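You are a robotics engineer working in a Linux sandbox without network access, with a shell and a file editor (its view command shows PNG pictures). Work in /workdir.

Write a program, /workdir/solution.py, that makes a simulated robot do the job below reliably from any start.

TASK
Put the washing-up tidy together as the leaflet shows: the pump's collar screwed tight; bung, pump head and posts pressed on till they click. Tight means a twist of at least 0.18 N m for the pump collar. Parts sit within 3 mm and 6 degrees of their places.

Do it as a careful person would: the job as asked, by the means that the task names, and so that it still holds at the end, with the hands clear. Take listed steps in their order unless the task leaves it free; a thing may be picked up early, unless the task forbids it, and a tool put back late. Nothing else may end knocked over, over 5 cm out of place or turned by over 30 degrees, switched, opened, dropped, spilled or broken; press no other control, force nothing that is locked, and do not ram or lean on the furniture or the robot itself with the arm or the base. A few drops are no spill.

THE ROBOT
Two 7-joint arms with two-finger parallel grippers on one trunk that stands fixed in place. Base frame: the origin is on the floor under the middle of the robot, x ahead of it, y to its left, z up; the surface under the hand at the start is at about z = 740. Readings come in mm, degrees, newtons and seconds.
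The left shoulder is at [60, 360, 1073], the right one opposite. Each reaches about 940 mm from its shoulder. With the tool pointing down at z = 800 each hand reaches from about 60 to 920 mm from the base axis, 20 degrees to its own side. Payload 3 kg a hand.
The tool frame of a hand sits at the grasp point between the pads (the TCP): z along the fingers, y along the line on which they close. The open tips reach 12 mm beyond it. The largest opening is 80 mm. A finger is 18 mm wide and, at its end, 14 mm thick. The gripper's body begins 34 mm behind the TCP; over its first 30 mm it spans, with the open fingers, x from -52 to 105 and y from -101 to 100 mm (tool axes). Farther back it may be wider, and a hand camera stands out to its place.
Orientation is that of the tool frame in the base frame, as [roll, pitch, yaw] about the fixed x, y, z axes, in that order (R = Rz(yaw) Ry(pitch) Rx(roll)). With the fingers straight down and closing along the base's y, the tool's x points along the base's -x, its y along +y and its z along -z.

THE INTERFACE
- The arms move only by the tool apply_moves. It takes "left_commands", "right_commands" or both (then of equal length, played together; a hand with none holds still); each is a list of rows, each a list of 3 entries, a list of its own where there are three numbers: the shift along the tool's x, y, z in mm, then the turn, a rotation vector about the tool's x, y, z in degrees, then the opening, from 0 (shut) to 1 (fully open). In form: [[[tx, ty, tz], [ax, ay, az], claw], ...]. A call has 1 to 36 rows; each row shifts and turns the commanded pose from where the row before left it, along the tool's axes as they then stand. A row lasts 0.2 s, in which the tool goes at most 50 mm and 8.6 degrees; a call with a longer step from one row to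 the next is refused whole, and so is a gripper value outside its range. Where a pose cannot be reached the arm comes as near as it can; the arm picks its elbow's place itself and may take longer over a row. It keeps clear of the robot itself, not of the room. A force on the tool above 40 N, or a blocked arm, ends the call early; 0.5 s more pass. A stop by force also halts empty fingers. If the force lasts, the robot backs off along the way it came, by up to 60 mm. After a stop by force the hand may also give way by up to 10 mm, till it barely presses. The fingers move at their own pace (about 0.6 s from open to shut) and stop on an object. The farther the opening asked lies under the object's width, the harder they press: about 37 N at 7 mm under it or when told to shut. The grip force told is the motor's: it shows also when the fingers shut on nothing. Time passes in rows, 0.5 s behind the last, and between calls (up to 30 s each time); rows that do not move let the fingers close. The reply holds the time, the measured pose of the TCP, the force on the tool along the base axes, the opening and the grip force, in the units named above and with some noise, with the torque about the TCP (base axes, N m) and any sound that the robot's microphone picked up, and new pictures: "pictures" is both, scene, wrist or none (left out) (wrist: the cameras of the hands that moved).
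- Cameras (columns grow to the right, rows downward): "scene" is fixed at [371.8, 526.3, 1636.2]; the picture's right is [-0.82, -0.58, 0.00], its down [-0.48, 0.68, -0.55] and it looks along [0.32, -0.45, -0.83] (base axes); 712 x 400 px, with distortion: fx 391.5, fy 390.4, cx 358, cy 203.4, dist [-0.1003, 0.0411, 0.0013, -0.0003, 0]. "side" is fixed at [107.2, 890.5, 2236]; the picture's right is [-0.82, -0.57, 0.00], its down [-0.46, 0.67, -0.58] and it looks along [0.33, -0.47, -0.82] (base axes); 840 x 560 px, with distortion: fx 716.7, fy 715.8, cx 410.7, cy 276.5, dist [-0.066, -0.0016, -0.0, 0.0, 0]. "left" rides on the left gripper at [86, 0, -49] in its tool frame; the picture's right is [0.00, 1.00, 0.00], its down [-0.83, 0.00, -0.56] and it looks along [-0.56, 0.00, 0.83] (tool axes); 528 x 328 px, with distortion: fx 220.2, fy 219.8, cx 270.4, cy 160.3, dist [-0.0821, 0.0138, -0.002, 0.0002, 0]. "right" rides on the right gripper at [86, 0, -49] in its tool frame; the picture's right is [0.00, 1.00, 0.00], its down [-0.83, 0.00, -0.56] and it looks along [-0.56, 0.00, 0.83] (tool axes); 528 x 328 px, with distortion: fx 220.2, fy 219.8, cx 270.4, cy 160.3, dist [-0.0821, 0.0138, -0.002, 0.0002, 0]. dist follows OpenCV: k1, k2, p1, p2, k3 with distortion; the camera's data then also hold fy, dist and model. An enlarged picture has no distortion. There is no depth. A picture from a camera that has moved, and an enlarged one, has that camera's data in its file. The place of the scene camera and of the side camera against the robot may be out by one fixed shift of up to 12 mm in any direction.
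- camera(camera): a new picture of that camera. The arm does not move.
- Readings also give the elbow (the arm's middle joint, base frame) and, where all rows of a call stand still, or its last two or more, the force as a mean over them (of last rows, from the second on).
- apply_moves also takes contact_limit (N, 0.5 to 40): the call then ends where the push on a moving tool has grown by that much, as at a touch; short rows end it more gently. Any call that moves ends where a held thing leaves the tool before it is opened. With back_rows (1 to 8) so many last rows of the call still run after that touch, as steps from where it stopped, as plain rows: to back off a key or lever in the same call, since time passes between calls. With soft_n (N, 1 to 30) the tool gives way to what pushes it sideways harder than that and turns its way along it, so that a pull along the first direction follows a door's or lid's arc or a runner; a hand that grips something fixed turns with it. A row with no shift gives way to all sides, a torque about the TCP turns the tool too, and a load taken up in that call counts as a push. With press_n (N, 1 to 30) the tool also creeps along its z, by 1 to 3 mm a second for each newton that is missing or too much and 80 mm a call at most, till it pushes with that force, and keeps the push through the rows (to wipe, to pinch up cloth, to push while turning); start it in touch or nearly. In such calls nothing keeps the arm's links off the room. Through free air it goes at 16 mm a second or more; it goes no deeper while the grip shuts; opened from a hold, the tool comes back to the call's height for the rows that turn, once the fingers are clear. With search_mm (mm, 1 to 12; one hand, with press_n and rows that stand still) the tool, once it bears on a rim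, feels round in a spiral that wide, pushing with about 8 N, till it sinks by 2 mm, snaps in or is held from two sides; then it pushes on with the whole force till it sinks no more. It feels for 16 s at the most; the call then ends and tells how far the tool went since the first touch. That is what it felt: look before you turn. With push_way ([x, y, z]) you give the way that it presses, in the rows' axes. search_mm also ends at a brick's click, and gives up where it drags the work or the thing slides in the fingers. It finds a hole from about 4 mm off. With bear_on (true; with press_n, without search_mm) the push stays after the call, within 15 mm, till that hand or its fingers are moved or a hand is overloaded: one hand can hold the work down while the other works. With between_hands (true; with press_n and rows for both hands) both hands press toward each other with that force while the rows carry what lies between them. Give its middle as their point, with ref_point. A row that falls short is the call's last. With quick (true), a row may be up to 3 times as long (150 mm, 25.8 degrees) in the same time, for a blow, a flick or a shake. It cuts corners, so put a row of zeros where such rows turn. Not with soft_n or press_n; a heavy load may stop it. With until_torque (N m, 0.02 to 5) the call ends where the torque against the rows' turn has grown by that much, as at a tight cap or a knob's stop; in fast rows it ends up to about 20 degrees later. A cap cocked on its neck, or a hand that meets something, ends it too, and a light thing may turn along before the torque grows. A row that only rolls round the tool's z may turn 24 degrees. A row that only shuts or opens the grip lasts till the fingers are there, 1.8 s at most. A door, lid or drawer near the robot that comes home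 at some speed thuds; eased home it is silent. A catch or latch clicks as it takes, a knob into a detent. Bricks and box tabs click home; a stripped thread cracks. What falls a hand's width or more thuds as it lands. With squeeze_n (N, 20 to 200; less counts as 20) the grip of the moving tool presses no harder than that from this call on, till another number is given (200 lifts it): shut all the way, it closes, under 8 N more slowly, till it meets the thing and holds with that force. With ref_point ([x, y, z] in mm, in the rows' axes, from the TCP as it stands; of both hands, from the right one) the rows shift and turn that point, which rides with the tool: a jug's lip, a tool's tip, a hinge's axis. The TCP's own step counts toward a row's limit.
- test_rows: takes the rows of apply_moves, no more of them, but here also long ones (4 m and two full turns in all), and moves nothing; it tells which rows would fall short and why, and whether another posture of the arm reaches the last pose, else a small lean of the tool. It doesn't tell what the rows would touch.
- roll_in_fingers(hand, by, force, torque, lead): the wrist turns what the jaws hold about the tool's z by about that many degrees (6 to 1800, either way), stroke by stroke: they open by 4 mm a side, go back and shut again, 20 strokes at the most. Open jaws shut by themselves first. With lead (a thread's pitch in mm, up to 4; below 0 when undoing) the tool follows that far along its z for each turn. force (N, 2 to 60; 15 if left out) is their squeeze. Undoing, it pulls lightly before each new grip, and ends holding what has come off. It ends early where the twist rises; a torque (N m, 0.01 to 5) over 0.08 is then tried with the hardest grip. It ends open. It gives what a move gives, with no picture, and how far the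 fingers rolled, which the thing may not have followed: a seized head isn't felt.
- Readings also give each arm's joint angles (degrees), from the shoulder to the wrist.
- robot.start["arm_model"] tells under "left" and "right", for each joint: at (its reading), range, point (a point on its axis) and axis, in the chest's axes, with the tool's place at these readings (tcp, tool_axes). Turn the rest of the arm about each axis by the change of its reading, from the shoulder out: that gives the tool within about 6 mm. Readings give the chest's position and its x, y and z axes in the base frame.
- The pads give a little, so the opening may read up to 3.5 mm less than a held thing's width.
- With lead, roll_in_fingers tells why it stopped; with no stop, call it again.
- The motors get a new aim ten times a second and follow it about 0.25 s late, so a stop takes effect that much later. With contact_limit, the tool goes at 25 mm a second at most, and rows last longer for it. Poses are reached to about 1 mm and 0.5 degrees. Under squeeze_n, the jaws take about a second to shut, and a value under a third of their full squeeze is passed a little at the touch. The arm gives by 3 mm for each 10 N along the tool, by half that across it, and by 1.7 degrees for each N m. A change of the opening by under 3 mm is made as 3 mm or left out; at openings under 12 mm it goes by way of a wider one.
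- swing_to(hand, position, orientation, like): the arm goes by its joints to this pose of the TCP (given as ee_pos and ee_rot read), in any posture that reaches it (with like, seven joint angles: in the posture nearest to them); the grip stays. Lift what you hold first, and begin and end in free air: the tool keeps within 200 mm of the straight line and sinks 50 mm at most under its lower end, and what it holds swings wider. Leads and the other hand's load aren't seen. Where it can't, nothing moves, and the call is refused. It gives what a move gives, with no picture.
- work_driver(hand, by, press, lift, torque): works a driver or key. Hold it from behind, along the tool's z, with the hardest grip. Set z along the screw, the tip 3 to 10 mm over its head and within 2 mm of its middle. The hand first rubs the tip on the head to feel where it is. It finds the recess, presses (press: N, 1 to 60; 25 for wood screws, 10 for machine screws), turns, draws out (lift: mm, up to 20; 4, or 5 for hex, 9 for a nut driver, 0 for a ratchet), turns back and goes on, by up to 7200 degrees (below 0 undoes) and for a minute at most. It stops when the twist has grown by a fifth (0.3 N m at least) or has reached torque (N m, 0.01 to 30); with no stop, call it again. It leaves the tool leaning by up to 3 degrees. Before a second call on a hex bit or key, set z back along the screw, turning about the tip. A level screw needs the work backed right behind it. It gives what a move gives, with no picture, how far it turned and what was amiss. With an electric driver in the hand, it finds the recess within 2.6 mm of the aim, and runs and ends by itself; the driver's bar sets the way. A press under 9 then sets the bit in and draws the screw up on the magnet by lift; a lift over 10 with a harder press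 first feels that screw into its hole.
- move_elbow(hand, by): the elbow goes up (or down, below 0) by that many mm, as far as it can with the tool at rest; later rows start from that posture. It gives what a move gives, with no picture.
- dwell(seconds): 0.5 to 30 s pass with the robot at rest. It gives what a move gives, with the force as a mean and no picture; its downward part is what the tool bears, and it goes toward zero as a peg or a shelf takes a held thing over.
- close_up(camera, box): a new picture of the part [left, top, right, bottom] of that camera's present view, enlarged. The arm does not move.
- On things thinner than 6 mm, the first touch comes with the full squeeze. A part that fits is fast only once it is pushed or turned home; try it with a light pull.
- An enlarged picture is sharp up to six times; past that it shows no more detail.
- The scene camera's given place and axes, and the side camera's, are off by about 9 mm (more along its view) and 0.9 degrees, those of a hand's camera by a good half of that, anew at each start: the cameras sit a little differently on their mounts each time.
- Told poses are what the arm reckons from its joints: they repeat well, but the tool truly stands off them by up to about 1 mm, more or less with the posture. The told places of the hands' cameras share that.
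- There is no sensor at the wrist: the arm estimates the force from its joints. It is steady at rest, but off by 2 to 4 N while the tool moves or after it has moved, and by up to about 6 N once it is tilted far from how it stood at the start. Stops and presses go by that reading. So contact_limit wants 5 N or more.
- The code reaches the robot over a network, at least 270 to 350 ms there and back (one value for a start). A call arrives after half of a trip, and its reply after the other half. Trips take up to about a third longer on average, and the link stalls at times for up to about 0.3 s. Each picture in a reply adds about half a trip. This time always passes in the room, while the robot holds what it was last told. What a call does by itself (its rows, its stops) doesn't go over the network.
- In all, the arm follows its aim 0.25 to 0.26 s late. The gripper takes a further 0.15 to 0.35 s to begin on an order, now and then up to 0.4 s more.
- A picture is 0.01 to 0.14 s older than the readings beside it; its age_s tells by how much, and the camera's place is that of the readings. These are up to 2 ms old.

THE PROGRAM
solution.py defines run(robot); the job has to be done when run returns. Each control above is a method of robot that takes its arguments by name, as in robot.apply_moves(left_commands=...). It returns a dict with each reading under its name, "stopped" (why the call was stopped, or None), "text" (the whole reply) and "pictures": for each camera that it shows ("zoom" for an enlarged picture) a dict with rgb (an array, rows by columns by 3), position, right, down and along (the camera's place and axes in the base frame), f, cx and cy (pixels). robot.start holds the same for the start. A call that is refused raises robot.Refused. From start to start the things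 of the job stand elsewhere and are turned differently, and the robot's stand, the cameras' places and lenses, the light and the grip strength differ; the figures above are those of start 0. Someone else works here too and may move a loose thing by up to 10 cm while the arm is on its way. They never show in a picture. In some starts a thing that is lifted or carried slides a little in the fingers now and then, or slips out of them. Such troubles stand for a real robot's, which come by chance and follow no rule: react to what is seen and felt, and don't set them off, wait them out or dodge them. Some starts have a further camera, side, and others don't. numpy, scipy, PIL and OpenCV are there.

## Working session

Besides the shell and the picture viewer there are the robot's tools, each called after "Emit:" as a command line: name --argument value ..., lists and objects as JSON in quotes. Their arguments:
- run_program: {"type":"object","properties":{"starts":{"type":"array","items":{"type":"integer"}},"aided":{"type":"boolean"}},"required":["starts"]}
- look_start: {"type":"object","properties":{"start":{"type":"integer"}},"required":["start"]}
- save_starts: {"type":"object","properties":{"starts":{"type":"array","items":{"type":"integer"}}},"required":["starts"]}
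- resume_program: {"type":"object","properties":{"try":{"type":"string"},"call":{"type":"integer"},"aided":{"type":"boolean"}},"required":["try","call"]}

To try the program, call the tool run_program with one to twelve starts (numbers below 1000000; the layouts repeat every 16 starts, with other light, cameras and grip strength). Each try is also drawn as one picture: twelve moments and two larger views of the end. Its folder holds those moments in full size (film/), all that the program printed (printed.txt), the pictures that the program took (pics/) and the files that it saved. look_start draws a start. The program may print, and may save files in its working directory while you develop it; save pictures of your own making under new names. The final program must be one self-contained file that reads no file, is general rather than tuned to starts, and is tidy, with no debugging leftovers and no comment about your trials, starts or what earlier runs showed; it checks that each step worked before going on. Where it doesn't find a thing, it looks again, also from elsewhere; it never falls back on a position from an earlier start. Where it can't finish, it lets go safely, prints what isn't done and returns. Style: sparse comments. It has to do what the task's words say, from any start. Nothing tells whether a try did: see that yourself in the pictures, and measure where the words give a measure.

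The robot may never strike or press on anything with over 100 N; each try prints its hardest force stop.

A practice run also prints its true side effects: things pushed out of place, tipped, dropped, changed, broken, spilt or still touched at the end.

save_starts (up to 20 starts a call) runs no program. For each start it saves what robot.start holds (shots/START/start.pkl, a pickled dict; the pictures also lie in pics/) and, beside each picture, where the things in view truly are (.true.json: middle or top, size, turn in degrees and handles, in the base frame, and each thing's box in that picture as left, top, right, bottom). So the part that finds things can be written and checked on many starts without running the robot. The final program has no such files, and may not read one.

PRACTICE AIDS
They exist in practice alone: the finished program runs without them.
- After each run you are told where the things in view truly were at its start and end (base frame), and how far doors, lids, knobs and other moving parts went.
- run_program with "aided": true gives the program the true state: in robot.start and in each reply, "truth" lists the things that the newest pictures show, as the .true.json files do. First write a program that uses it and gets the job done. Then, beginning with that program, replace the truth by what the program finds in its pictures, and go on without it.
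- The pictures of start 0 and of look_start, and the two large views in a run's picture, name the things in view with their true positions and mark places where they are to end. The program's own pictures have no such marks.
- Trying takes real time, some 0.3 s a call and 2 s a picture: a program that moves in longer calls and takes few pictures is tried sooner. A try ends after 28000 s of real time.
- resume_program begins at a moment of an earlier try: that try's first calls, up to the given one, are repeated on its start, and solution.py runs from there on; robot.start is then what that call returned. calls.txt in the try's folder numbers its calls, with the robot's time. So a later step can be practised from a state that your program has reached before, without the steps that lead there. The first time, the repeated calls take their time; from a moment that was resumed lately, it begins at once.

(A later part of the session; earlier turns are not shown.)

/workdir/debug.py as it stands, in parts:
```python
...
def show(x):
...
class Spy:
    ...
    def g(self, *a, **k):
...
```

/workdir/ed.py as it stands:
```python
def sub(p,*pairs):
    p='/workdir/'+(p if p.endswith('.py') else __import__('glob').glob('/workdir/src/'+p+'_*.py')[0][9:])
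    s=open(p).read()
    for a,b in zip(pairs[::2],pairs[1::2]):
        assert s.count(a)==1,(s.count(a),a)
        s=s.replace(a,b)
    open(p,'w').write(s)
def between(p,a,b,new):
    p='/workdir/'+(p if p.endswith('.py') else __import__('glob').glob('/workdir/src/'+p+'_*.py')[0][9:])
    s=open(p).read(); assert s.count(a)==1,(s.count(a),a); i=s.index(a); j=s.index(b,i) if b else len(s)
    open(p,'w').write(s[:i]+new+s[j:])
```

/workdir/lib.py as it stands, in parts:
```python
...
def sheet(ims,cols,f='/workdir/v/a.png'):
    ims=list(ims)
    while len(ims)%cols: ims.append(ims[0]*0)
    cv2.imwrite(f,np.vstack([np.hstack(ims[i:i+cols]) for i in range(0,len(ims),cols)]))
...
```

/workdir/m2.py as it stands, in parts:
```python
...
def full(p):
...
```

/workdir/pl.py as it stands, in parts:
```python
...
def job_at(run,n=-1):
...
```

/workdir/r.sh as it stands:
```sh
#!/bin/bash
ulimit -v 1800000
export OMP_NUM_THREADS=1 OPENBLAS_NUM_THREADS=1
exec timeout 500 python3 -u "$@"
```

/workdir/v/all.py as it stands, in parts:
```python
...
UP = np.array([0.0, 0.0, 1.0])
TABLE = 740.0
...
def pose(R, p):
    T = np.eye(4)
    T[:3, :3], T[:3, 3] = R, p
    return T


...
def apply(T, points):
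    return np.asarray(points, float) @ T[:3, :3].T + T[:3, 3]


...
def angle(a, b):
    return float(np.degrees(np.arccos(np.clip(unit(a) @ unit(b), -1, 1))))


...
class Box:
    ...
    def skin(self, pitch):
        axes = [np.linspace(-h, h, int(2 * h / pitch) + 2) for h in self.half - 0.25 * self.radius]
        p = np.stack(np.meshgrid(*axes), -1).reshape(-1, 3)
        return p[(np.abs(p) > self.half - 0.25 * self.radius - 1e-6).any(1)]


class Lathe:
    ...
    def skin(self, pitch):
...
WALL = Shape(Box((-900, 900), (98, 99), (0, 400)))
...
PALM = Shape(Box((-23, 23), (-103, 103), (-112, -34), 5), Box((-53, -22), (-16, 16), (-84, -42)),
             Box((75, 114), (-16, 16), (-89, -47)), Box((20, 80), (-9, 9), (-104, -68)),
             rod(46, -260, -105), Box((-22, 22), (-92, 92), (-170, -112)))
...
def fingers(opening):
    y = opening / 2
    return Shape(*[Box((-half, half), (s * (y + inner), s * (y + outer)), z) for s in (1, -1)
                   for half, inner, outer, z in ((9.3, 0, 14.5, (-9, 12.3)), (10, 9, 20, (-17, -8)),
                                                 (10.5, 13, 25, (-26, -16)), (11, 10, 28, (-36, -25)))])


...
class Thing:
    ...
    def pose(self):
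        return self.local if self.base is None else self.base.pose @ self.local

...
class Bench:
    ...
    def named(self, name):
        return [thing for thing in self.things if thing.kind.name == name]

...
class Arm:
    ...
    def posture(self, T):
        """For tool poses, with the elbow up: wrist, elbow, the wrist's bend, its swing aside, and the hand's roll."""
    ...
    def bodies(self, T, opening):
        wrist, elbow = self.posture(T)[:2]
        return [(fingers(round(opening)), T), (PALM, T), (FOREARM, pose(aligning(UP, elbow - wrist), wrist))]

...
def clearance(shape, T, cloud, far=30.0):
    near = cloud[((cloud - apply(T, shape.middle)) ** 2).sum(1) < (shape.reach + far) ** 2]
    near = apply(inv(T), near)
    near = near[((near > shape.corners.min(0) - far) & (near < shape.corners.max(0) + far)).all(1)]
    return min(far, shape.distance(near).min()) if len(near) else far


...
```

```bash
cd /workdir && cat debug.py lib.py pl.py sv.py; ls runs | tail -12; ls runs/015_start16 | head -20; cat tt2.py; ./r.sh tt2.py
```

```text
# ---- development hooks
import pickle, time, traceback
np.set_printoptions(suppress=True, precision=1, linewidth=220)
LOG = open("log.txt", "w", buffering=1)
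NM={'tidy base':'base','square soap flask':'flask','pump tube':'tube','sponge divider':'divider','brush holder':'cup','bamboo bar':'bar','pump collar':'collar','pump head':'head','drain bung':'bung','rail post':'post','pump insert':'pump tray','rail insert':'rail tray','tidy leaflet':'leaflet'}
D = dict(n=0, depth=0, truth=[], clock=0, views=0, job=None)
def log(*a): print("%4d %4.0f %s" % (D["n"], D["clock"], "  " * D["depth"]) + " ".join(str(x) for x in a), file=LOG)
def show(x):
    if isinstance(x, np.ndarray) and x.shape == (4, 4): return "<%.1f %.1f %.1f t%.1f y%.1f>" % (*x[:3, 3], min(angle(x[:3, 2], UP), angle(x[:3, 2], -UP)), heading(x[:, 0]))
    if isinstance(x, Thing): return x.kind.name + show(x.pose)
    if isinstance(x, (Arm, Kind, Seat)): return x.name
    if isinstance(x, Move): return "Move(%.1f %s w%.0f %s -> %s)" % (x.cost, x.arm.name, x.width, show(x.take), show(x.put))
    if isinstance(x, View): return "v%d" % x.n
    if isinstance(x, (float, np.floating)): return "%.2f" % x
    if isinstance(x, (tuple, list)): return "(" + " ".join(show(y) for y in x[:4]) + ")"
    if isinstance(x, np.ndarray): return str(x) if x.size < 7 else "arr"
    return str(x) if isinstance(x, (int, str, bool, np.bool_, type(None))) else "."
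def err(kind, T):
    m = apply(T, kind.shape.middle); c = [np.array(t["centre"]) - m for t in D["truth"] if NM.get(t["name"]) == kind.name]
    ts = [t for t in D["truth"] if NM.get(t["name"]) == kind.name]
    if not c: return ""
    k = int(np.argmin(np.linalg.norm(c, axis=1)))
    return "truth-est %s tilt %s dyaw %.1f" % (c[k], ts[k]["tilt"], wrap(ts[k]["yaw"] - heading(T[:, 0]), 360 / kind.fold))
class Spy:
    def __init__(s, robot): s.r, s.start, s.Refused = robot, robot.start, robot.Refused
    def __getattr__(s, name):
        def call(**kw):
            r = getattr(s.r, name)(**kw); D["n"] += 1; D["clock"] = r.get("clock", D["clock"])
            if r.get("truth"): D["truth"] = r["truth"]
            h = "left" if "left_commands" in kw or kw.get("hand") == "left" else "right"
            if name == "test_rows":
                if "every row" not in r["text"]: log("test_rows", r["text"][:300].replace("\n", " "))
            elif name == "apply_moves" and D.get("screw") and r[h + "_gripper_force"] > 5: log("twist", r[h + "_wrist_torque"][2], r[h + "_ee_rot"][2], r[h + "_force"])
            elif name != "close_up" and (r.get("stopped") or r.get("heard") or "contact_limit" in kw or name != "apply_moves"):
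                log("~", name[:5], kw.get("contact_limit", ""), np.array(r[h + "_ee_pos"]), "F", r[h + "_force"], "T", r[h + "_wrist_torque"][2], "w", r[h + "_grip_width"], r.get("heard") or "", r.get("fingers rolled") or "", (r.get("stopped") or "")[:70])
            return r
        return call
def trace(cls, name, after=None, enter=True):
    f = getattr(cls, name)
    def g(self, *a, **k):
        t0 = time.process_time()
        if name in ("screw", "height"): D["screw"] = name == "screw"
        if enter: log(name, *[show(x) for x in a])
        D["depth"] += 1
        try: r = f(self, *a, **k)
        finally: D["depth"] -= 1
        dt = time.process_time() - t0
        if r is not None or after or not enter: log(name, "=", show(r), after(self, r, *a) if after else "", "[%.0fs]" % dt if dt > 2 else "")
        return r
    setattr(cls, name, g)
def draw(view, items, tag):
    im = cv2.resize(view.rgb[:, :, ::-1], None, fx=1.5, fy=1.5, interpolation=cv2.INTER_CUBIC)
    for sh, T in items:
        _, uv, _ = view.outline(sh, T, [i for i in items if i[1] is not T], 700)
        for u in np.round((uv + .5) * 1.5 - .5).astype(int): im[u[1], u[0]] = (255, 0, 255)
    im = im[::-1, ::-1].copy(); cv2.putText(im, "v%d %s" % (view.n, tag), (3, 14), 0, .5, (0, 255, 255), 1)
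    cv2.imwrite("v%03d.png" % view.n, im)
_vinit = View.__init__
def vinit(self, picture, lens, screens):
    _vinit(self, picture, lens, screens); D["views"] += 1; self.n = D["views"]; D["view"] = self
    job = D["job"]; arm = [a for a in job.arms if a.lens is lens][0]
    pickle.dump(dict(jpg=cv2.imencode(".png", self.rgb)[1], pic={k: v for k, v in picture.items() if k != "rgb"}, hand=arm.name, offset=lens.offset, wood=lens.wood, at=arm.at, width=arm.width,
                     load=arm.load and arm.load.kind.name, held=arm.held, things=[(t.kind.name, t.pose) for t in job.bench.things], truth=D["truth"]), VIEWS); VIEWS.flush()
VIEWS = open("views.pkl", "wb")
View.__init__ = vinit
def after_sight(job, r, view, thing, *a): draw(view, job.bench.solids(), "sight " + thing.kind.name); return show(thing) + " " + err(thing.kind, thing.pose)
def after_inspect(job, r, arm, *a):
    draw(r, job.bench.solids(), "held")
    return "%s held %s m %.2f %s" % (show(arm.load), unstep(inv(D["held"]) @ arm.held), r.match(arm.load.kind.shape, arm.load.pose, job.bench.solids(arm.load))[0], err(arm.load.kind, arm.load.pose))
def after_height(job, r, index): thing = job.fitted[index]; draw(D["view"], job.bench.solids(), "height"); return show(thing) + " m %.2f " % D["view"].match(thing.kind.shape, thing.pose, job.bench.solids(thing))[0] + err(thing.kind, thing.pose)
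def after_pick(job, r, thing, move): D["held"] = move.arm.held; return "w %.1f" % move.arm.width
def after_survey(job, r):
    return "\n" + "\n".join("            " + show(t) for t in job.bench.things) + "\n            " + " ".join(str(a.lens.offset) for a in job.arms)
trace(Job, "sight", after_sight, False); trace(Job, "inspect", after_inspect, False); trace(Job, "height", after_height, False); trace(Job, "pick", after_pick); trace(Job, "survey", after_survey)
for n in "fetch seek set_down insert press poke_home screw fit_part centre_base calibrate bring secure".split(): trace(Job, n)
trace(Job, "recalibrate", lambda job, r: " ".join(str(np.round(a.lens.offset, 2).tolist()) for a in job.arms) + err(job.base.kind, job.base.pose))
trace(Planner, "fitting", None, False); trace(Bench, "search", lambda b, r, scan, kind, *a: kind.name, False)
_refit = Bench.refit
def refit(self, views, kind, T, reach, but=None, **k):
    r = _refit(self, views, kind, T, reach, but, **k)
    if not k: log("refit", kind.name, "%.2f/%.2f" % r[1:], "moved", unstep(inv(T) @ r[0]))
    return r
Bench.refit = refit
_tinit = Trouble.__init__
def tinit(self, text): Exception.__init__(self, text); log("TROUBLE", text)
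Trouble.__init__ = tinit
def run(robot):
    D["job"] = job = Job(Spy(robot))
    try: job.run()
    except Exception: log(traceback.format_exc()); raise
    finally: log("cpu %.0f" % time.process_time())
import glob,pickle,json,time,os
os.environ['OMP_NUM_THREADS']='1'
exec(compile(''.join(open(f).read() for f in sorted(glob.glob('/workdir/src/[a-z]_*.py'))),'/workdir/v/all.py','exec'))
open('/workdir/v/all.py','w').write(''.join(open(f).read() for f in sorted(glob.glob('/workdir/src/[a-z]_*.py'))))
np.set_printoptions(suppress=True,precision=2,linewidth=200)
SH={'tidy base':BASE,'square soap flask':FLASK,'pump tube':TUBE,'sponge divider':DIVIDER,'brush holder':CUP,'bamboo bar':BAR,'pump collar':COLLAR,'pump head':HEAD,'drain bung':BUNG,'rail post':POST,'pump insert':PUMP_TRAY,'rail insert':RAIL_TRAY,'tidy leaflet':LEAFLET}
def overlay(v,items,sc=1,col=(255,0,255),name='',others=()):
    im=cv2.resize(v.rgb[:,:,::-1],None,fx=sc,fy=sc,interpolation=cv2.INTER_CUBIC)
    for sh,T in items:
        _,uv,_=v.outline(sh,T,others,1500)
        for u in np.round((uv+.5)*sc-.5).astype(int): im[u[1]:u[1]+1+(sc>1.6),u[0]:u[0]+1+(sc>1.6)]=col
    im=im[::-1,::-1].copy(); cv2.putText(im,name,(3,14),0,.5,(0,255,255),1)
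    return im
def sheet(ims,cols,f='/workdir/v/a.png'):
    ims=list(ims)
    while len(ims)%cols: ims.append(ims[0]*0)
    cv2.imwrite(f,np.vstack([np.hstack(ims[i:i+cols]) for i in range(0,len(ims),cols)]))
def load(run):
    S=pickle.load(open(f'/workdir/runs/{run}/shots.pkl','rb')); L={h:Lens() for h in('left','right')}; V={}; tr={}
    for k,p in S.items():
        if 'dist' in p: continue
        V[k]=View(p,L[p['hand']],[(fingers(round(p['ws'][p['hand']])-1),p['tool'])] if 'ws' in p else [])
        for t in p.get('truth') or []: tr[(t['name'],tuple(np.round(np.array(t['centre'])/20)))]=t
    return V,L,[t for t in tr.values() if t['name'] in SH]
def truepose(t,tilt=None):
    sh=SH[t['name']]; T=turn('z',t['yaw']); mid=sh.middle.copy()
    if t['name']=='pump head': mid=np.array([0,-13,14])
    if t['name']=='tidy leaflet': mid=np.array([0,0,133])
    if tilt is not None: T=T@tilt
    return shift(*(np.array(t['centre'])-T[:3,:3]@mid))@T
NM={'tidy base':'base','square soap flask':'flask','pump tube':'tube','sponge divider':'divider','brush holder':'cup','bamboo bar':'bar','pump collar':'collar','pump head':'head','drain bung':'bung','rail post':'post','pump insert':'pump tray','rail insert':'rail tray','tidy leaflet':'leaflet'}
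def views(run):
    out={}; f=open(glob.glob(f'/workdir/runs/{run}*')[0]+'/views.pkl','rb'); L={h:Lens() for h in('left','right')}
    while True:
        try: d=pickle.load(f)
        except EOFError: break
        d['pic']['rgb']=cv2.imdecode(d['jpg'],1); v=View(d['pic'],L[d['hand']],[(fingers(round(d['width'])),d['at'])]); v.d=d; v.n=len(out)+1; out[v.n]=v
        L[d['hand']].offset=d['offset']
        if d['wood'] is not None: L[d['hand']].wood=d['wood']
    return out,L
MN={v:k for k,v in NM.items()}
from lib import *
import types,sys
exec(open('debug.py').read().split('def show')[1].join(['def show','']).split('def err')[0])
def job_at(run,n=-1):
    f=open(glob.glob(f'/workdir/runs/{run}*')[0]+'/views.pkl','rb'); ds=[]
    while True:
        try: d=pickle.load(f); d.pop('jpg'); ds.append(d)
        except EOFError: break
    d=ds[n if n<0 else n-1]
    job=Job(types.SimpleNamespace(start=pickle.load(open('shots/0/start.pkl','rb'))))
    job.bench.things=[Thing(KINDS[k],T) for k,T in d['things']]; job.bench.surveyed=True; job.base=job.bench.named('base')[0]
    return job
def why(job,thing,poses,grips,cloud):
    P=job.planner
    for arm in job.arms:
        for grip,width,cost in grips:
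            tools=(np.array(poses)[:,None]@thing.kind.twins@grip).reshape(-1,4,4); op=opening_for(width); st=P.strains(arm,tools,op); s0=arm.strain(tools)
            if not np.isfinite(s0).any(): continue
            k=np.argmin(np.where(np.isfinite(st),st,1e3+s0)); T=tools[k]; g=job.bench.ground(T[:3,3])
            print(arm.name,'pitch %.0f'%angle(grip[:3,2],-UP),show(T),'strain %.1f/%.1f'%(s0[k],st[k]),'low f %.1f p %.1f w %.0f'%(lowest(fingers(op),T)-g,lowest(PALM,T)-g,arm.posture(T)[0][2]-g),'clear',np.array([clearance(*b,cloud) for b in arm.bodies(T,op)]),'crowd %.1f'%P.crowding(arm,T,op,cloud))
if __name__=='__main__':
    for run in sys.argv[1:]:
        job=job_at(run); b=job.bench.named('bung')[0]; print(run,show(b))
        why(job,b,[b.pose],b.kind.grips,job.bench.cloud())
import sys,glob,cv2,numpy as np
d=glob.glob(f'/workdir/runs/{sys.argv[1]}*')[0]; ims=[cv2.imread(f'{d}/v{int(n):03d}.png') for n in sys.argv[2:]]
ims=[i for i in ims if i is not None]; cols=2 if len(ims)<=4 else 3
if cols==3: ims=[cv2.resize(i,None,fx=.8,fy=.8,interpolation=cv2.INTER_AREA) for i in ims]
while len(ims)%cols: ims.append(ims[0]*0)
cv2.imwrite('/workdir/v/a.png',np.vstack([np.hstack(ims[i:i+cols]) for i in range(0,len(ims),cols)]))
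010_start38
010_start39
011_start24
012_start24
013_start24
014_start24
015_start16
015_start17
015_start18
015_start19
015_start20
015_start24
calls.txt
film
film.png
log.txt
pics
printed.txt
solution.py
views.pkl
import json,glob,pickle
ab={'bamboo bar':'bar','brush holder':'cup','drain bung':'bung','pump collar':'col','pump head':'head','pump insert':'PT','pump tube':'tube','rail insert':'RT','rail post':'post','sponge divider':'div','square soap flask':'fl','tidy base':'BASE','tidy leaflet':'lf'}
for s in range(16):
    seen={}
    for f in glob.glob(f'shots/{s}/pics/*.true.json'):
        for t in json.load(open(f))['things']: seen[(t['name'],tuple(t['centre']))]=t
    print(s,' '.join('%s%d,%d/%d%s'%(ab[t['name']],t['centre'][0],t['centre'][1],t['yaw'],'t%d'%t['tilt'] if t['tilt'] else '')+('z%d'%t['centre'][2] if ab[t['name']] in('bar','head','bung','cup') else '') for k,t in sorted(seen.items()) if t['name'] in ab and ab[t['name']] not in('div','tube')))
d=pickle.load(open('shots/0/start.pkl','rb')); print(d['arm_model'])
0 bar725,-43/2z746 cup821,-193/-98z784 bung772,405/-176t96z754 col731,508/165 head708,452/-100z759 RT739,-242/-98 post820,-340/-98 post828,-285/-98 fl853,253/-67 BASE735,61/-176
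1 bar496,-129/-30t3z751 cup771,-197/-82z784 bung694,348/68t96z754 col674,470/-94 head645,373/-180z759 PT699,408/-94 RT705,-267/-82 post803,-284/-82 post811,-338/-82 fl937,161/-164 BASE710,35/81
2 bar551,-184/-98z758 cup729,-147/-98z784 bung628,454/19t96z754 col684,501/117 head611,483/-95z759 PT650,500/-90 RT647,-197/-98 post730,-293/-98 post737,-239/-98 fl666,293/-114 BASE660,104/144 lf921,20/-91
3 bar572,-297/-5t3z752 cup838,-344/-96z784 bung753,242/41t96z754 col728,368/-96 head803,352/125z759 PT751,305/-96 RT758,-397/-96 post844,-490/-96 post850,-436/-96 fl948,182/-121 BASE700,2/-131
4 bar560,-30/-154z755 cup705,-83/-90z784 bung696,495/-1t96z754 col611,560/-88 head591,495/-88z759 PT644,502/-88 RT631,-144/-90 post726,-228/-90 post726,-173/-90 fl891,578/57 BASE605,201/52
5 bar606,-293/-87z758 cup507,-14/86z779 bung684,331/-92z759 col731,461/179 head705,376/82z759 PT716,398/-92 RT703,-289/-87 post799,-314/-87 post802,-369/-87 fl871,498/-168 BASE734,73/-82
6 bar579,-213/-81z758 cup703,-98/-167z784 bung727,459/-12t96z754 col715,550/-157 head665,492/-80z759 RT675,-197/-81 post774,-211/-81 post783,-266/-81 fl918,288/-100 BASE658,206/52
7 bar574,-279/-92z758 cup368,-39/-122z779 bung623,361/111t97z754 col623,469/-93 head596,406/-93z759 PT649,408/-93 RT671,-281/-92 post764,-369/-92 post766,-314/-92 fl816,243/38 BASE656,95/14 lf915,-125/-90
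8 bar466,-253/18z746 cup697,-180/-118z779 bung608,235/-92z759 col616,344/6 head644,227/4z759 PT639,303/-92 RT624,-392/-82 post722,-409/-82 post729,-463/-82 fl854,213/6 BASE596,-48/-3
9 bar474,-89/179t3z752 cup454,-3/161z779 bung668,401/8t96z754 col697,501/19 head632,452/-94z759 PT639,441/-89 RT641,-220/-101 post719,-321/-101 post729,-267/-101 fl889,409/157 BASE664,116/-97 lf915,-75/-90
10 bar673,-238/-87z758 cup484,-39/42z779 bung797,449/59t96z754 col789,508/-128 head697,475/26z759 PT750,450/-90 RT770,-233/-87 post866,-257/-87 post869,-312/-87 fl917,542/72 BASE706,94/-35
11 bar621,-217/-79z758 cup676,-50/161z779 bung801,446/-90t96z754 col707,509/-113 head697,445/-90z759 PT750,450/-90 RT716,-199/-79 post815,-210/-79 post826,-264/-79 fl887,205/-151 BASE685,154/147
12 bar580,-156/-95z758 cup818,61/2z779 bung717,480/-60t96z754 col695,557/14 head651,452/-91z759 PT708,502/-93 RT676,-163/-95 post764,-255/-95 post769,-201/-95 fl527,308/-23 BASE679,161/97
13 bar669,-164/-14t4z755 cup846,-8/23z779 bung773,375/-154t96z753 col713,464/-113 head708,349/-115z759 PT766,405/-90 RT762,-275/-84 post860,-294/-84 post866,-349/-84 fl885,255/62 BASE722,75/97
14 bar536,-356/-78z758 cup671,-228/-96z784 bung647,338/-17t96z753 col611,409/-79 head673,411/-88z759 PT651,356/-79 RT631,-337/-78 post731,-347/-78 post742,-401/-78 fl526,179/1 BASE623,-3/0
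15 bar521,-229/-100z758 cup677,-54/-86z779 bung627,412/-170t96z754 col677,499/-152 head610,455/-101z759 PT663,450/-101 RT617,-245/-100 post697,-345/-100 post706,-291/-100 fl742,485/-101 BASE596,146/-71 lf915,-75/-90
{'left': {'at': [4.89, -26.03, 6.07, 145.37, 3.06, 60.55, 8.87], 'range': [[-164.0, 164.0], [-99.0, 99.0], [-164.0, 164.0], [6.0, 174.0], [-164.0, 164.0], [-33.0, 179.0], [-209.0, 119.0]], 'point': [[60.0, 360.0, 0.0], [60.0, 360.0, 0.0], [-78.2, 371.8, 283.9], [-5.5, 356.8, 319.9], [364.3, 294.8, 203.0], [364.3, 294.8, 203.0], [451.3, 281.3, 96.0]], 'axis': [[0.0, 0.0, -1.0], [0.0852, 0.9964, 0.0], [0.4373, -0.0374, -0.8985], [0.1794, 0.9827, 0.0464], [-0.8606, 0.1339, 0.4914], [0.1538, 0.9881, -0.0001], [-0.0003, 0.0001, 1.0]], 'slides': [False, False, False, False, False, False, False], 'tcp': [451.3, 281.3, -4.0], 'tool_axes': [[-1.0, -0.0004, -0.0003], [-0.0004, 1.0, -0.0001], [0.0003, -0.0001, -1.0]]}, 'right': {'at': [5.36, 4.8, 3.5, 120.97, -0.35, 54.25, 9.06], 'range': [[-164.0, 164.0], [-99.0, 99.0], [-164.0, 164.0], [6.0, 174.0], [-164.0, 164.0], [-33.0, 179.0], [-209.0, 119.0]], 'point': [[60.0, -360.0, 0.0], [60.0, -360.0, 0.0], [86.4, -357.5, 314.9], [167.6, -344.8, 308.0], [523.0, -288.7, 150.5], [523.0, -288.7, 150.5], [609.9, -274.8, 43.5]], 'axis': [[0.0, 0.0, 1.0], [-0.0934, 0.9956, 0.0], [0.0834, 0.0078, 0.9965], [-0.1539, 0.9881, 0.0051], [0.8013, 0.1278, -0.5845], [-0.1574, 0.9875, 0.0001], [-0.0002, 0.0001, -1.0]], 'slides': [False, False, False, False, False, False, False], 'tcp': [609.8, -274.8, -56.5], 'tool_axes': [[-1.0, 0.0, 0.0002], [0.0, 1.0, 0.0001], [-0.0002, 0.0001, -1.0]]}}
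```

```bash
cd /workdir && python3 - <<'E'
from ed import sub
sub('pl.py',"def job_at(run,n=-1):","def job_at(run,n=-1,need=None):",
"    d=ds[n if n<0 else n-1]\n","    d=ds[n if n<0 else n-1]\n    if need: d=[d for d in ds if any(k==need for k,T in d['things'])][-1]\n",
"job=job_at(run);","job=job_at(run,need='bung');")
E
./r.sh pl.py 015_start16 015_start17 015_start18 015_start19
```

```text
015_start16 bung<790.0 413.4 750.1 t83.2 y-82.5>
left pitch 80 <769.1 408.3 756.1 t22.5 y4.9> strain 1.7/inf low f -10.3 p 11.7 w 197 clear [ -5.6   -9.02 -43.5 ] crowd inf
left pitch 97 <769.2 408.5 755.6 t14.9 y9.2> strain 1.9/inf low f -8.7 p 18.6 w 219 clear [ -5.63  -8.61 -22.77] crowd inf
left pitch 96 <768.9 410.6 755.9 t0.3 y-172.5> strain 0.0/inf low f -1.5 p 46.3 w 217 clear [ -1.44   0.08 -30.85] crowd inf
left pitch 80 <769.1 408.3 756.1 t22.5 y-175.1> strain 1.4/inf low f -10.3 p 11.7 w 197 clear [ -5.6   7.6 -43.5] crowd inf
015_start17 bung<690.2 335.3 755.1 t83.3 y161.6>
left pitch 48 <698.2 359.5 762.0 t48.7 y-108.4> strain 5.0/5.0 low f 1.9 p 4.9 w 206 clear [  1.92 -12.48  30.  ] crowd inf
left pitch 48 <698.2 359.5 762.0 t48.7 y71.6> strain 5.5/inf low f 1.9 p -37.6 w 206 clear [  1.92 -12.85  30.  ] crowd inf
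left pitch 80 <696.9 355.6 761.4 t16.7 y-108.4> strain 1.2/1.2 low f 1.9 p 41.3 w 230 clear [  1.92 -22.99  30.  ] crowd inf
left pitch 97 <696.9 355.6 760.9 t0.2 y-108.4> strain 1.8/1.8 low f 3.6 p 51.3 w 223 clear [  3.57 -16.25  30.  ] crowd inf
left pitch 96 <696.9 355.6 760.9 t0.2 y71.6> strain 0.0/0.0 low f 3.6 p 51.3 w 223 clear [  3.57 -16.25  30.  ] crowd inf
left pitch 80 <696.9 355.6 761.4 t16.7 y71.6> strain 0.7/0.7 low f 1.9 p 28.6 w 230 clear [  1.92 -22.99  30.  ] crowd inf
left pitch 135 <692.1 341.0 762.7 t38.3 y71.6> strain 4.0/4.0 low f 2.3 p 17.9 w 216 clear [-2.07 21.42 30.  ] crowd inf
left pitch 135 <695.9 339.5 761.6 t46.3 y-132.9> strain 8.7/inf low f -11.9 p -20.5 w 209 clear [-5.88  0.6  30.  ] crowd inf
015_start18 bung<628.4 441.4 755.0 t83.9 y-173.9>
left pitch 48 <625.7 466.7 762.2 t48.1 y-83.9> strain 5.1/5.1 low f 2.1 p 5.7 w 210 clear [-2.38  5.71 30.  ] crowd inf
left pitch 48 <628.2 466.9 761.9 t50.1 y110.6> strain 5.3/inf low f -5.1 p -39.4 w 207 clear [ -2.14 -13.64  30.  ] crowd inf
left pitch 80 <626.1 462.6 761.5 t16.1 y-83.9> strain 1.4/1.4 low f 2.1 p 42.1 w 229 clear [ 2.2  -2.14 30.  ] crowd inf
left pitch 97 <626.1 462.6 761.0 t0.4 y-83.9> strain 3.2/3.2 low f 3.7 p 51.4 w 223 clear [  3.65 -12.94  30.  ] crowd inf
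left pitch 96 <626.1 462.6 761.0 t0.4 y96.1> strain 0.1/0.1 low f 3.7 p 51.4 w 223 clear [  3.65 -12.94  30.  ] crowd inf
left pitch 80 <626.1 462.6 761.5 t16.1 y96.1> strain 0.6/0.6 low f 2.1 p 29.9 w 229 clear [ 2.2  -2.14 30.  ] crowd inf
left pitch 135 <627.8 447.3 762.7 t38.9 y96.1> strain 3.5/3.5 low f 2.3 p 17.2 w 222 clear [ 2.31 -9.27 30.  ] crowd inf
left pitch 135 <631.9 447.6 761.6 t46.8 y-108.6> strain 10.0/inf low f -11.9 p -21.0 w 214 clear [ -5.4  -12.66  27.81] crowd inf
015_start19 bung<742.6 233.2 755.0 t83.9 y131.5>
left pitch 48 <756.7 255.0 759.3 t63.2 y-172.9> strain 11.8/inf low f -16.4 p -52.8 w 162 clear [ -6.97 -22.99  -2.82] crowd inf
left pitch 48 <758.2 253.6 760.9 t55.3 y15.3> strain 14.8/inf low f -11.4 p -40.0 w 182 clear [ -5.64 -22.8   10.68] crowd inf
left pitch 80 <758.5 247.3 761.5 t16.1 y-138.5> strain 0.9/0.9 low f 2.1 p 42.2 w 234 clear [  2.11 -10.46 -12.57] crowd inf
left pitch 97 <758.5 247.3 761.1 t0.4 y-138.5> strain 0.6/0.6 low f 3.7 p 51.4 w 223 clear [  3.68  10.35 -31.92] crowd inf
left pitch 96 <758.5 247.3 761.1 t0.4 y41.5> strain 0.2/0.2 low f 3.7 p 51.4 w 223 clear [  3.68  10.35 -31.92] crowd inf
left pitch 80 <758.5 247.3 761.5 t16.1 y41.5> strain 1.2/1.2 low f 2.1 p 30.1 w 234 clear [  2.11 -10.46 -12.57] crowd inf
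left pitch 135 <746.9 237.1 762.7 t38.9 y41.5> strain 5.6/5.6 low f 2.3 p 17.1 w 205 clear [  2.32  13.64 -55.17] crowd inf
left pitch 135 <749.6 233.9 761.6 t46.8 y-163.2> strain 8.2/inf low f -11.9 p -21.1 w 199 clear [ -5.82 -10.61 -44.02] crowd inf
```

```bash
cd /workdir && cat > topmap.py <<'E'
from pl import *
def topmap(job,centre,span=500,px=560,extra=()):
    im=np.full((px,px,3),235,np.uint8); s=px/span
    def uv(p): return np.int32(np.c_[px/2-(p[:,1]-centre[1])*s,px/2-(p[:,0]-centre[0])*s])
    hs=[(apply(T,h),t) for t in job.bench.things for T in [t.pose] for h in t.kind.shape.hulls]
    for h,t in sorted(hs,key=lambda a:a[0][:,2].max()):
        z=h[:,2].max()-TABLE; c=cv2.applyColorMap(np.uint8([[min(255,z*1.6)]]),cv2.COLORMAP_JET)[0,0].tolist()
        cv2.fillConvexPoly(im,cv2.convexHull(uv(h)),c); cv2.polylines(im,[cv2.convexHull(uv(h))],True,(255,255,255),1)
    for sh,T in extra:
        for h in sh.hulls: cv2.polylines(im,[cv2.convexHull(uv(apply(T,h)))],True,(0,0,0),1)
    return im
if __name__=='__main__':
    ims=[]
    for run in sys.argv[1:]:
        job=job_at(run,need='bung'); b=job.bench.named('bung')[0]
        T=b.pose@[g for g,w,c in b.kind.grips if abs(angle(g[:3,2],-UP)-96.5)<1 and (b.pose@g)[2,2]<-.9][0]
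        ims.append(topmap(job,b.middle,extra=[(PALM,T),(fingers(28),T)]))
    sheet(ims,2)
E
./r.sh topmap.py 015_start16 015_start17 015_start18 015_start19
```

```text
Traceback (most recent call last):
  File "/workdir/topmap.py", line 16, in <module>
    T=b.pose@[g for g,w,c in b.kind.grips if abs(angle(g[:3,2],-UP)-96.5)<1 and (b.pose@g)[2,2]<-.9][0]
             ~~~~~~~~~~~~~~~~~~~~~~~~~~~~~~~~~~~~~~~~~~~~~~~~~~~~~~~~~~~~~~~~~~~~~~~~~~~~~~~~~~~~~~~^^^
IndexError: list index out of range
```

View /workdir/v/a.png

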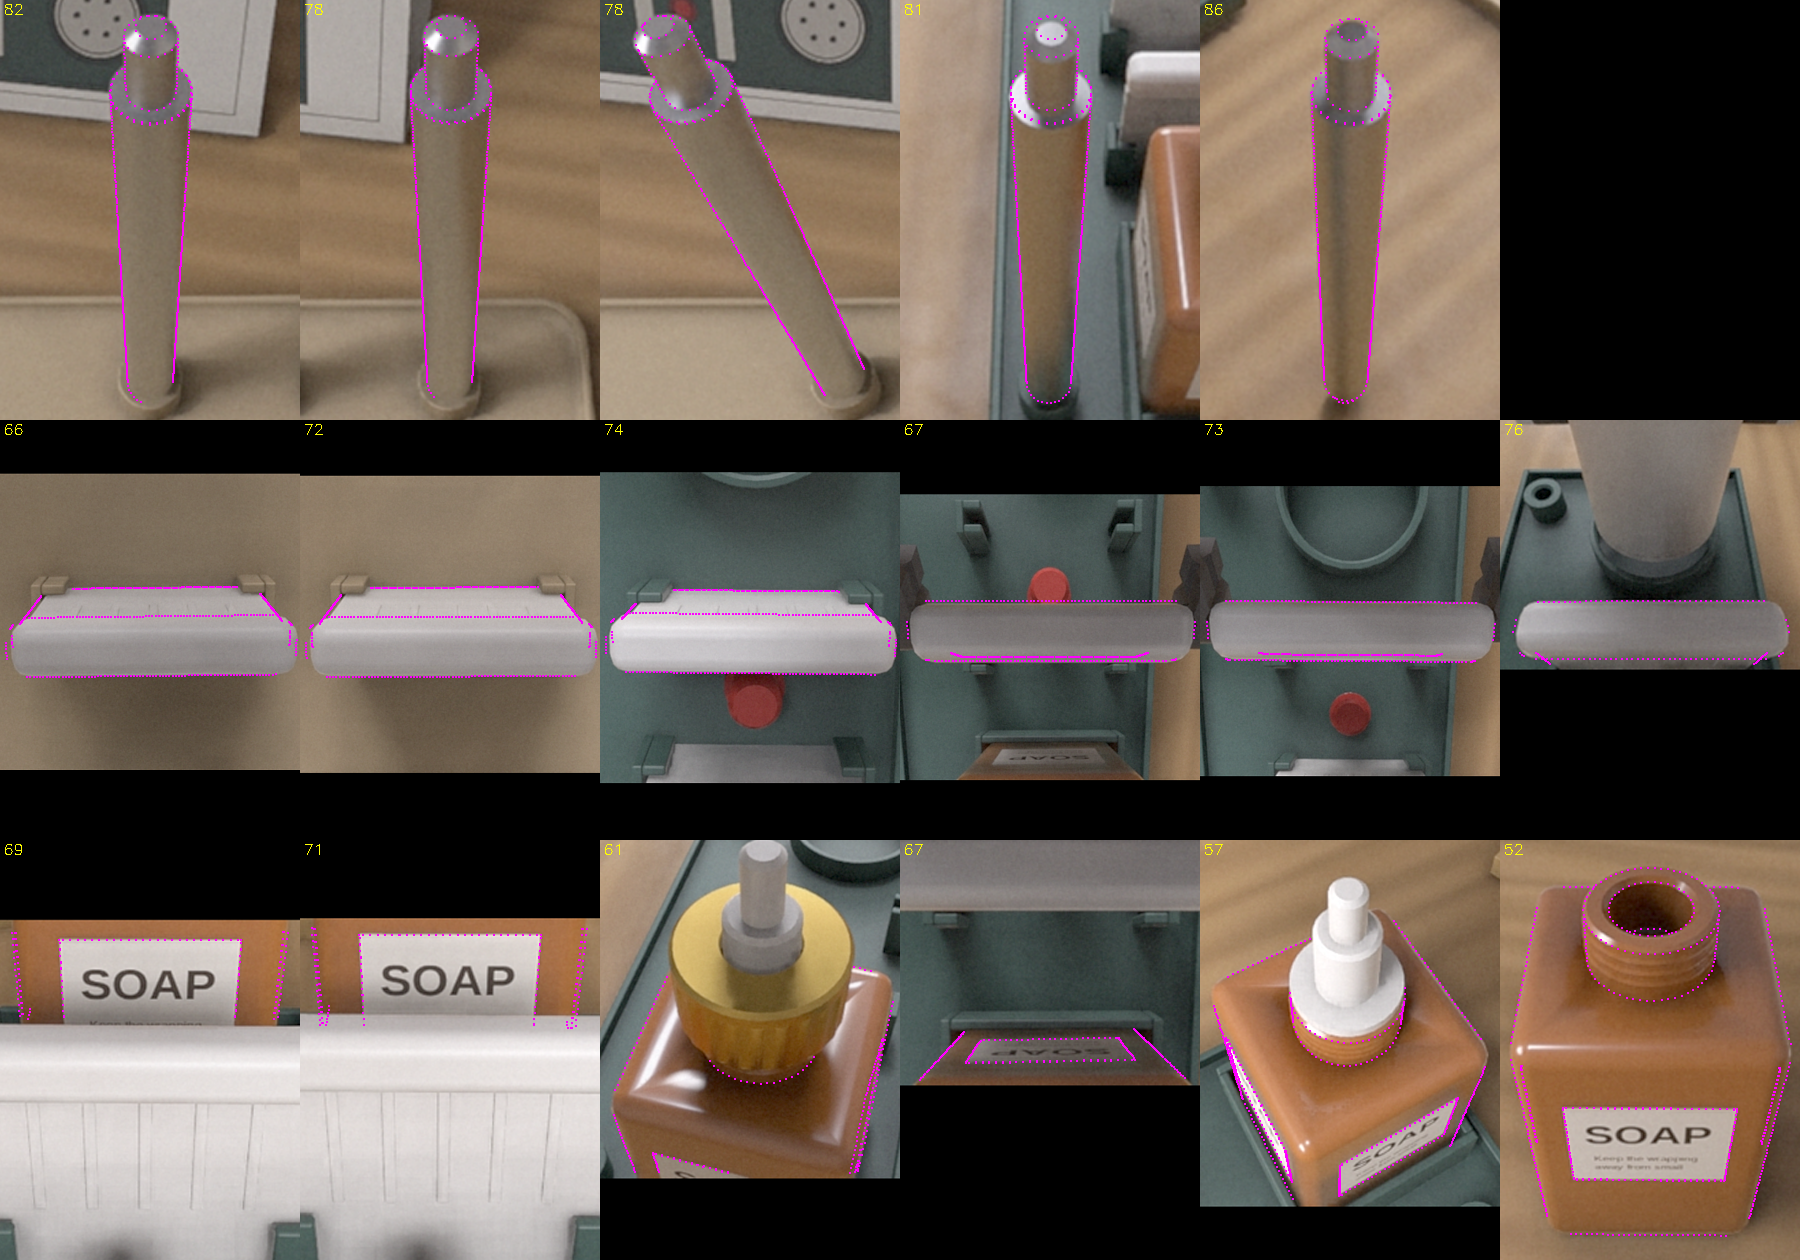

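```bash
cd /workdir && python3 - <<'E'
from ed import sub
sub('topmap.py',"T=b.pose@[g for g,w,c in b.kind.grips if abs(angle(g[:3,2],-UP)-96.5)<1 and (b.pose@g)[2,2]<-.9][0]","T=min([b.pose@t@g for g,w,c in b.kind.grips for t in b.kind.twins],key=lambda T:T[2,2])")
E
./r.sh topmap.py 015_start16 015_start17 015_start18 015_start19
```

```text
(no output)
```

View /workdir/v/a.png

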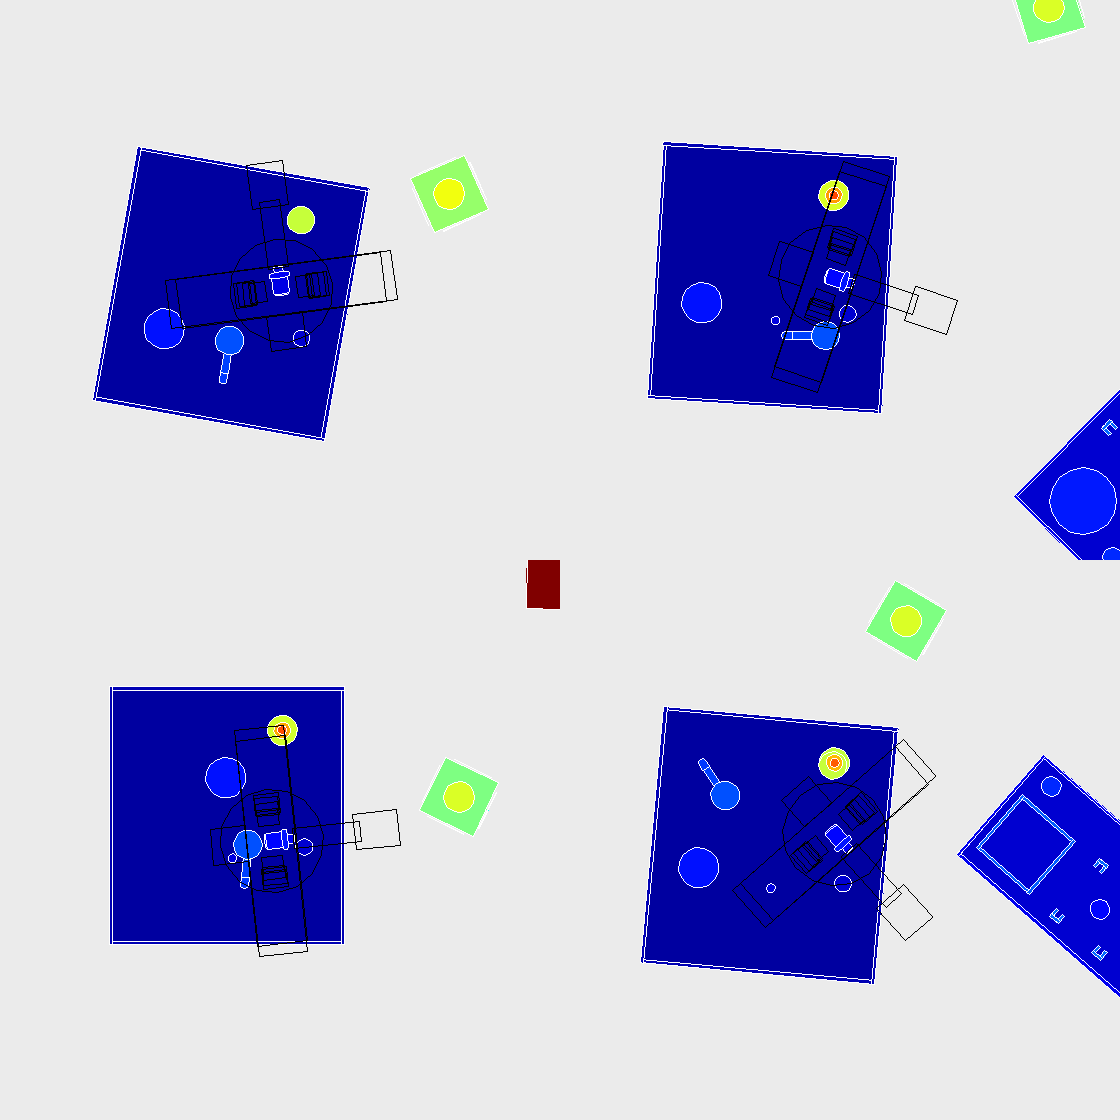

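```bash
cd /workdir && cat > t11.py <<'E'
from pl import *
for run in ('015_start16','015_start19'):
    job=job_at(run,need='bung'); b=job.bench.named('bung')[0]
    T=min([b.pose@t@g for g,w,c in b.kind.grips for t in b.kind.twins],key=lambda T:T[2,2])
    arm=job.arms[0]; print(run,show(T),arm.posture(T))
    for t in job.bench.things:
        print('  ',show(t),[round(clearance(*bd,apply(t.pose,t.kind.shape.skin(4))),1) for bd in arm.bodies(T,28)])
    for lf in job.bench.named('leaflet'): print([round(clearance(*bd,apply(lf.pose,WALL.skin(20))),1) for bd in arm.bodies(T,28)])
E
./r.sh t11.py; grep -n -A32 "fit_part 0" runs/015_start24/log.txt | cut -c1-220
```

```text
015_start16 <768.9 410.6 755.9 t0.3 y7.5> (array([679.9 , 404.2 , 962.39]), array([ 362.92,  381.6 , 1193.27]), np.float64(41.53160900886251), np.float64(0.030193127365429395), np.float64(-176.51849211630102))
   base<737.3 58.4 740.0 t0.0 y-175.8> [30.0, 30.0, 30.0]
   leaflet<373.0 536.0 740.0 t0.0 y-90.0> [30.0, 30.0, 30.0]
   pump tray<764.7 455.4 740.0 t0.0 y-100.1> [np.float64(-1.4), np.float64(4.3), 30.0]
   rail tray<743.4 -245.4 740.0 t0.0 y-98.3> [30.0, 30.0, 30.0]
   flask<854.1 260.4 742.0 t0.0 y23.9> [30.0, 30.0, 30.0]
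   cup<828.4 -194.9 740.0 t0.0 y7.5> [30.0, 30.0, 30.0]
   divider<719.2 -283.0 740.0 t0.0 y81.8> [30.0, 30.0, 30.0]
   divider<991.8 -82.5 747.1 t89.4 y166.1> [30.0, 30.0, 30.0]
   collar<733.6 514.9 745.0 t0.0 y7.5> [30.0, np.float64(26.8), 30.0]
   head<723.1 456.6 745.0 t0.0 y-99.5> [np.float64(18.5), np.float64(19.1), 30.0]
   post<825.9 -288.9 747.9 t0.0 y7.5> [30.0, 30.0, 30.0]
   post<821.5 -343.7 745.0 t0.0 y7.5> [30.0, 30.0, 30.0]
   bar<1062.0 287.5 750.4 t88.0 y88.2> [30.0, 30.0, 30.0]
   bung<790.0 413.4 750.1 t83.2 y-82.5> [np.float64(5.5), 30.0, 30.0]
[30.0, 30.0, np.float64(-30.9)]
015_start19 <758.5 247.3 761.1 t0.4 y-138.5> (array([670.58, 260.94, 967.66]), array([ 357.38,  311.75, 1199.21]), np.float64(41.484569469529724), np.float64(0.4782825214463301), np.float64(51.113992367804485))
   base<699.2 1.6 740.0 t0.0 y-131.1> [30.0, 30.0, 30.0]
   leaflet<373.0 536.0 740.0 t0.0 y-90.0> [30.0, 30.0, 30.0]
   pump tray<747.4 304.9 740.0 t0.0 y-95.2> [np.float64(3.7), np.float64(10.5), 30.0]
   rail tray<758.3 -396.7 740.1 t0.1 y-95.5> [30.0, 30.0, 30.0]
   flask<947.7 182.7 738.3 t0.0 y59.5> [30.0, 30.0, 30.0]
   cup<838.4 -344.2 745.0 t0.0 y7.5> [30.0, 30.0, 30.0]
   divider<739.2 -435.0 745.0 t0.0 y84.0> [30.0, 30.0, 30.0]
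   divider<746.7 -355.4 745.0 t0.0 y84.4> [30.0, 30.0, 30.0]
   tube<821.2 246.5 745.0 t0.0 y7.5> [np.float64(28.1), np.float64(10.4), 30.0]
   collar<727.5 368.0 745.0 t0.0 y7.5> [30.0, 30.0, 30.0]
   head<791.9 344.2 745.0 t0.0 y124.9> [30.0, 30.0, 30.0]
   bung<742.6 233.2 755.0 t83.9 y131.5> [np.float64(5.5), 30.0, 30.0]
   post<850.2 -435.8 745.0 t0.0 y7.5> [30.0, 30.0, 30.0]
   post<917.7 -176.5 746.4 t90.0 y179.4> [30.0, 30.0, 30.0]
   bar<571.8 -297.9 745.9 t3.5 y174.9> [30.0, 30.0, 30.0]
[30.0, 30.0, np.float64(-31.9)]
54: 117  180 fit_part 0
55- 117  180   fetch bung
56- 117  180     fitting = (Move(0.3 left w14 <608.5 235.0 769.0 t0.0 y-172.5> -> <501.9 1.5 753.5 t0.0 y-90.2>) True)  
57- 117  180     pick bung<608.5 235.0 745.0 t0.0 y7.5> Move(0.3 left w14 <608.5 235.0 769.0 t0.0 y-172.5> -> <501.9 1.5 753.5 t0.0 y-90.2>)
58- 122  191         refit bung 0.75/0.90 moved [-0.1  0.7  0.  -0.   0.   0. ]
59- 122  191       sight = True bung<608.2 235.7 745.0 t0.0 y7.5> truth-est [-0.2 -0.7  1. ] tilt 0 dyaw 5.5 
60- 128  200       ~ apply 9 [608.1 235.5 768.7] F [0.5, 0.1, -0.7] T 0.17 w 27.6   
61- 130  203     pick = None w 12.9 
62- 130  203   fetch = left  
63- 130  203   insert left bung
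64- 130  203     bring left (<501.9 1.5 753.5 t0.0 y89.8>) 19.20
65- 132  210     bring = <501.9 1.5 753.5 t0.0 y-90.2>  
66- 133  210     inspect = v47 bung<502.3 1.6 773.3 t0.1 y-90.2> held [ 0.1  0.1  0.4 -0.   0.  -0. ] m 0.70 truth-est [-0.3  1.4  0.8] tilt 1 dyaw 5.2 
67- 133  210       refit base 0.77/0.86 moved [-0.3  0.   0.   0.   0.  -0. ]
68- 133  210     sight = True base<489.8 1.3 740.0 t0.0 y89.8> truth-est [ 0.2 -0.3 -0.5] tilt 0 dyaw 0.2 
69- 135  214     ~ apply 8 [501.7   1.8 787.3] F [-1.2, -1.0, 0.7] T 0.19 w 13.5   
70- 140  220     ~ apply 11 [502.    1.1 781.2] F [0.9, 0.5, 0.2] T 0.05 w 13.5   stopped in row 7 (left hand): the force on the tool changed by as much
71- 142  221     inspect = v48 bung<501.8 1.7 763.7 t0.5 y-90.2> held [-0.2 -0.1  0.3 -0.   0.   0. ] m 0.73 truth-est [0.2 0.4 1.4] tilt 1 dyaw 4.2 
72- 142  221       refit base 0.78/0.84 moved [0.3 0.2 0.  0.  0.  0. ]
73- 142  221     sight = True base<489.6 1.6 740.0 t0.0 y89.8> truth-est [ 0.4 -0.6 -0.5] tilt 0 dyaw 0.2 
74- 144  224     ~ apply 8 [501.9   1.7 787.1] F [0.2, -0.4, 0.2] T 0.1 w 13.5   
75- 145  226     ~ apply 11 [502.1   1.2 782. ] F [2.0, -0.3, 2.4] T 0.15 w 13.5   stopped in row 7 (left hand): the force on the tool changed by as much
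76- 152  234     ~ apply 11 [501.7   1.2 784.1] F [-1.4, -0.3, 1.2] T 0.08 w 13.5   stopped in row 3 (left hand): the force on the tool changed by as much
77- 156  240     ~ apply 11 [501.7   1.6 780.6] F [0.3, -1.4, 0.8] T 0.07 w 13.5   stopped in row 8 (left hand): the force on the tool changed by as much
78- 156  240   press left 8 28
79- 157  244     ~ apply 28 [501.4   1.6 776.5] F [1.2, -1.3, -0.1] T 0.14 w 13.5 snap  stopped in row 14 (left hand): the force on the tool changed by as muc
80- 157  244   press = True  
81- 159  248   secure 0
82- 160  248     height = 0.10 bung<501.5 1.6 753.6 t0.0 y-90.2> m 0.68 truth-est [-0.5  0.4  0.4] tilt 0 dyaw 2.2 
83- 160  248 fit_part = True  
84- 160  248 fit_part 1
85- 160  248   fetch flask
86- 160  248     fitting = (Move(6.0 left w56 <854.3 212.5 813.4 t20.0 y-174.0> -> <501.4 -86.4 753.0 t0.0 y-0.2>) True)  
```

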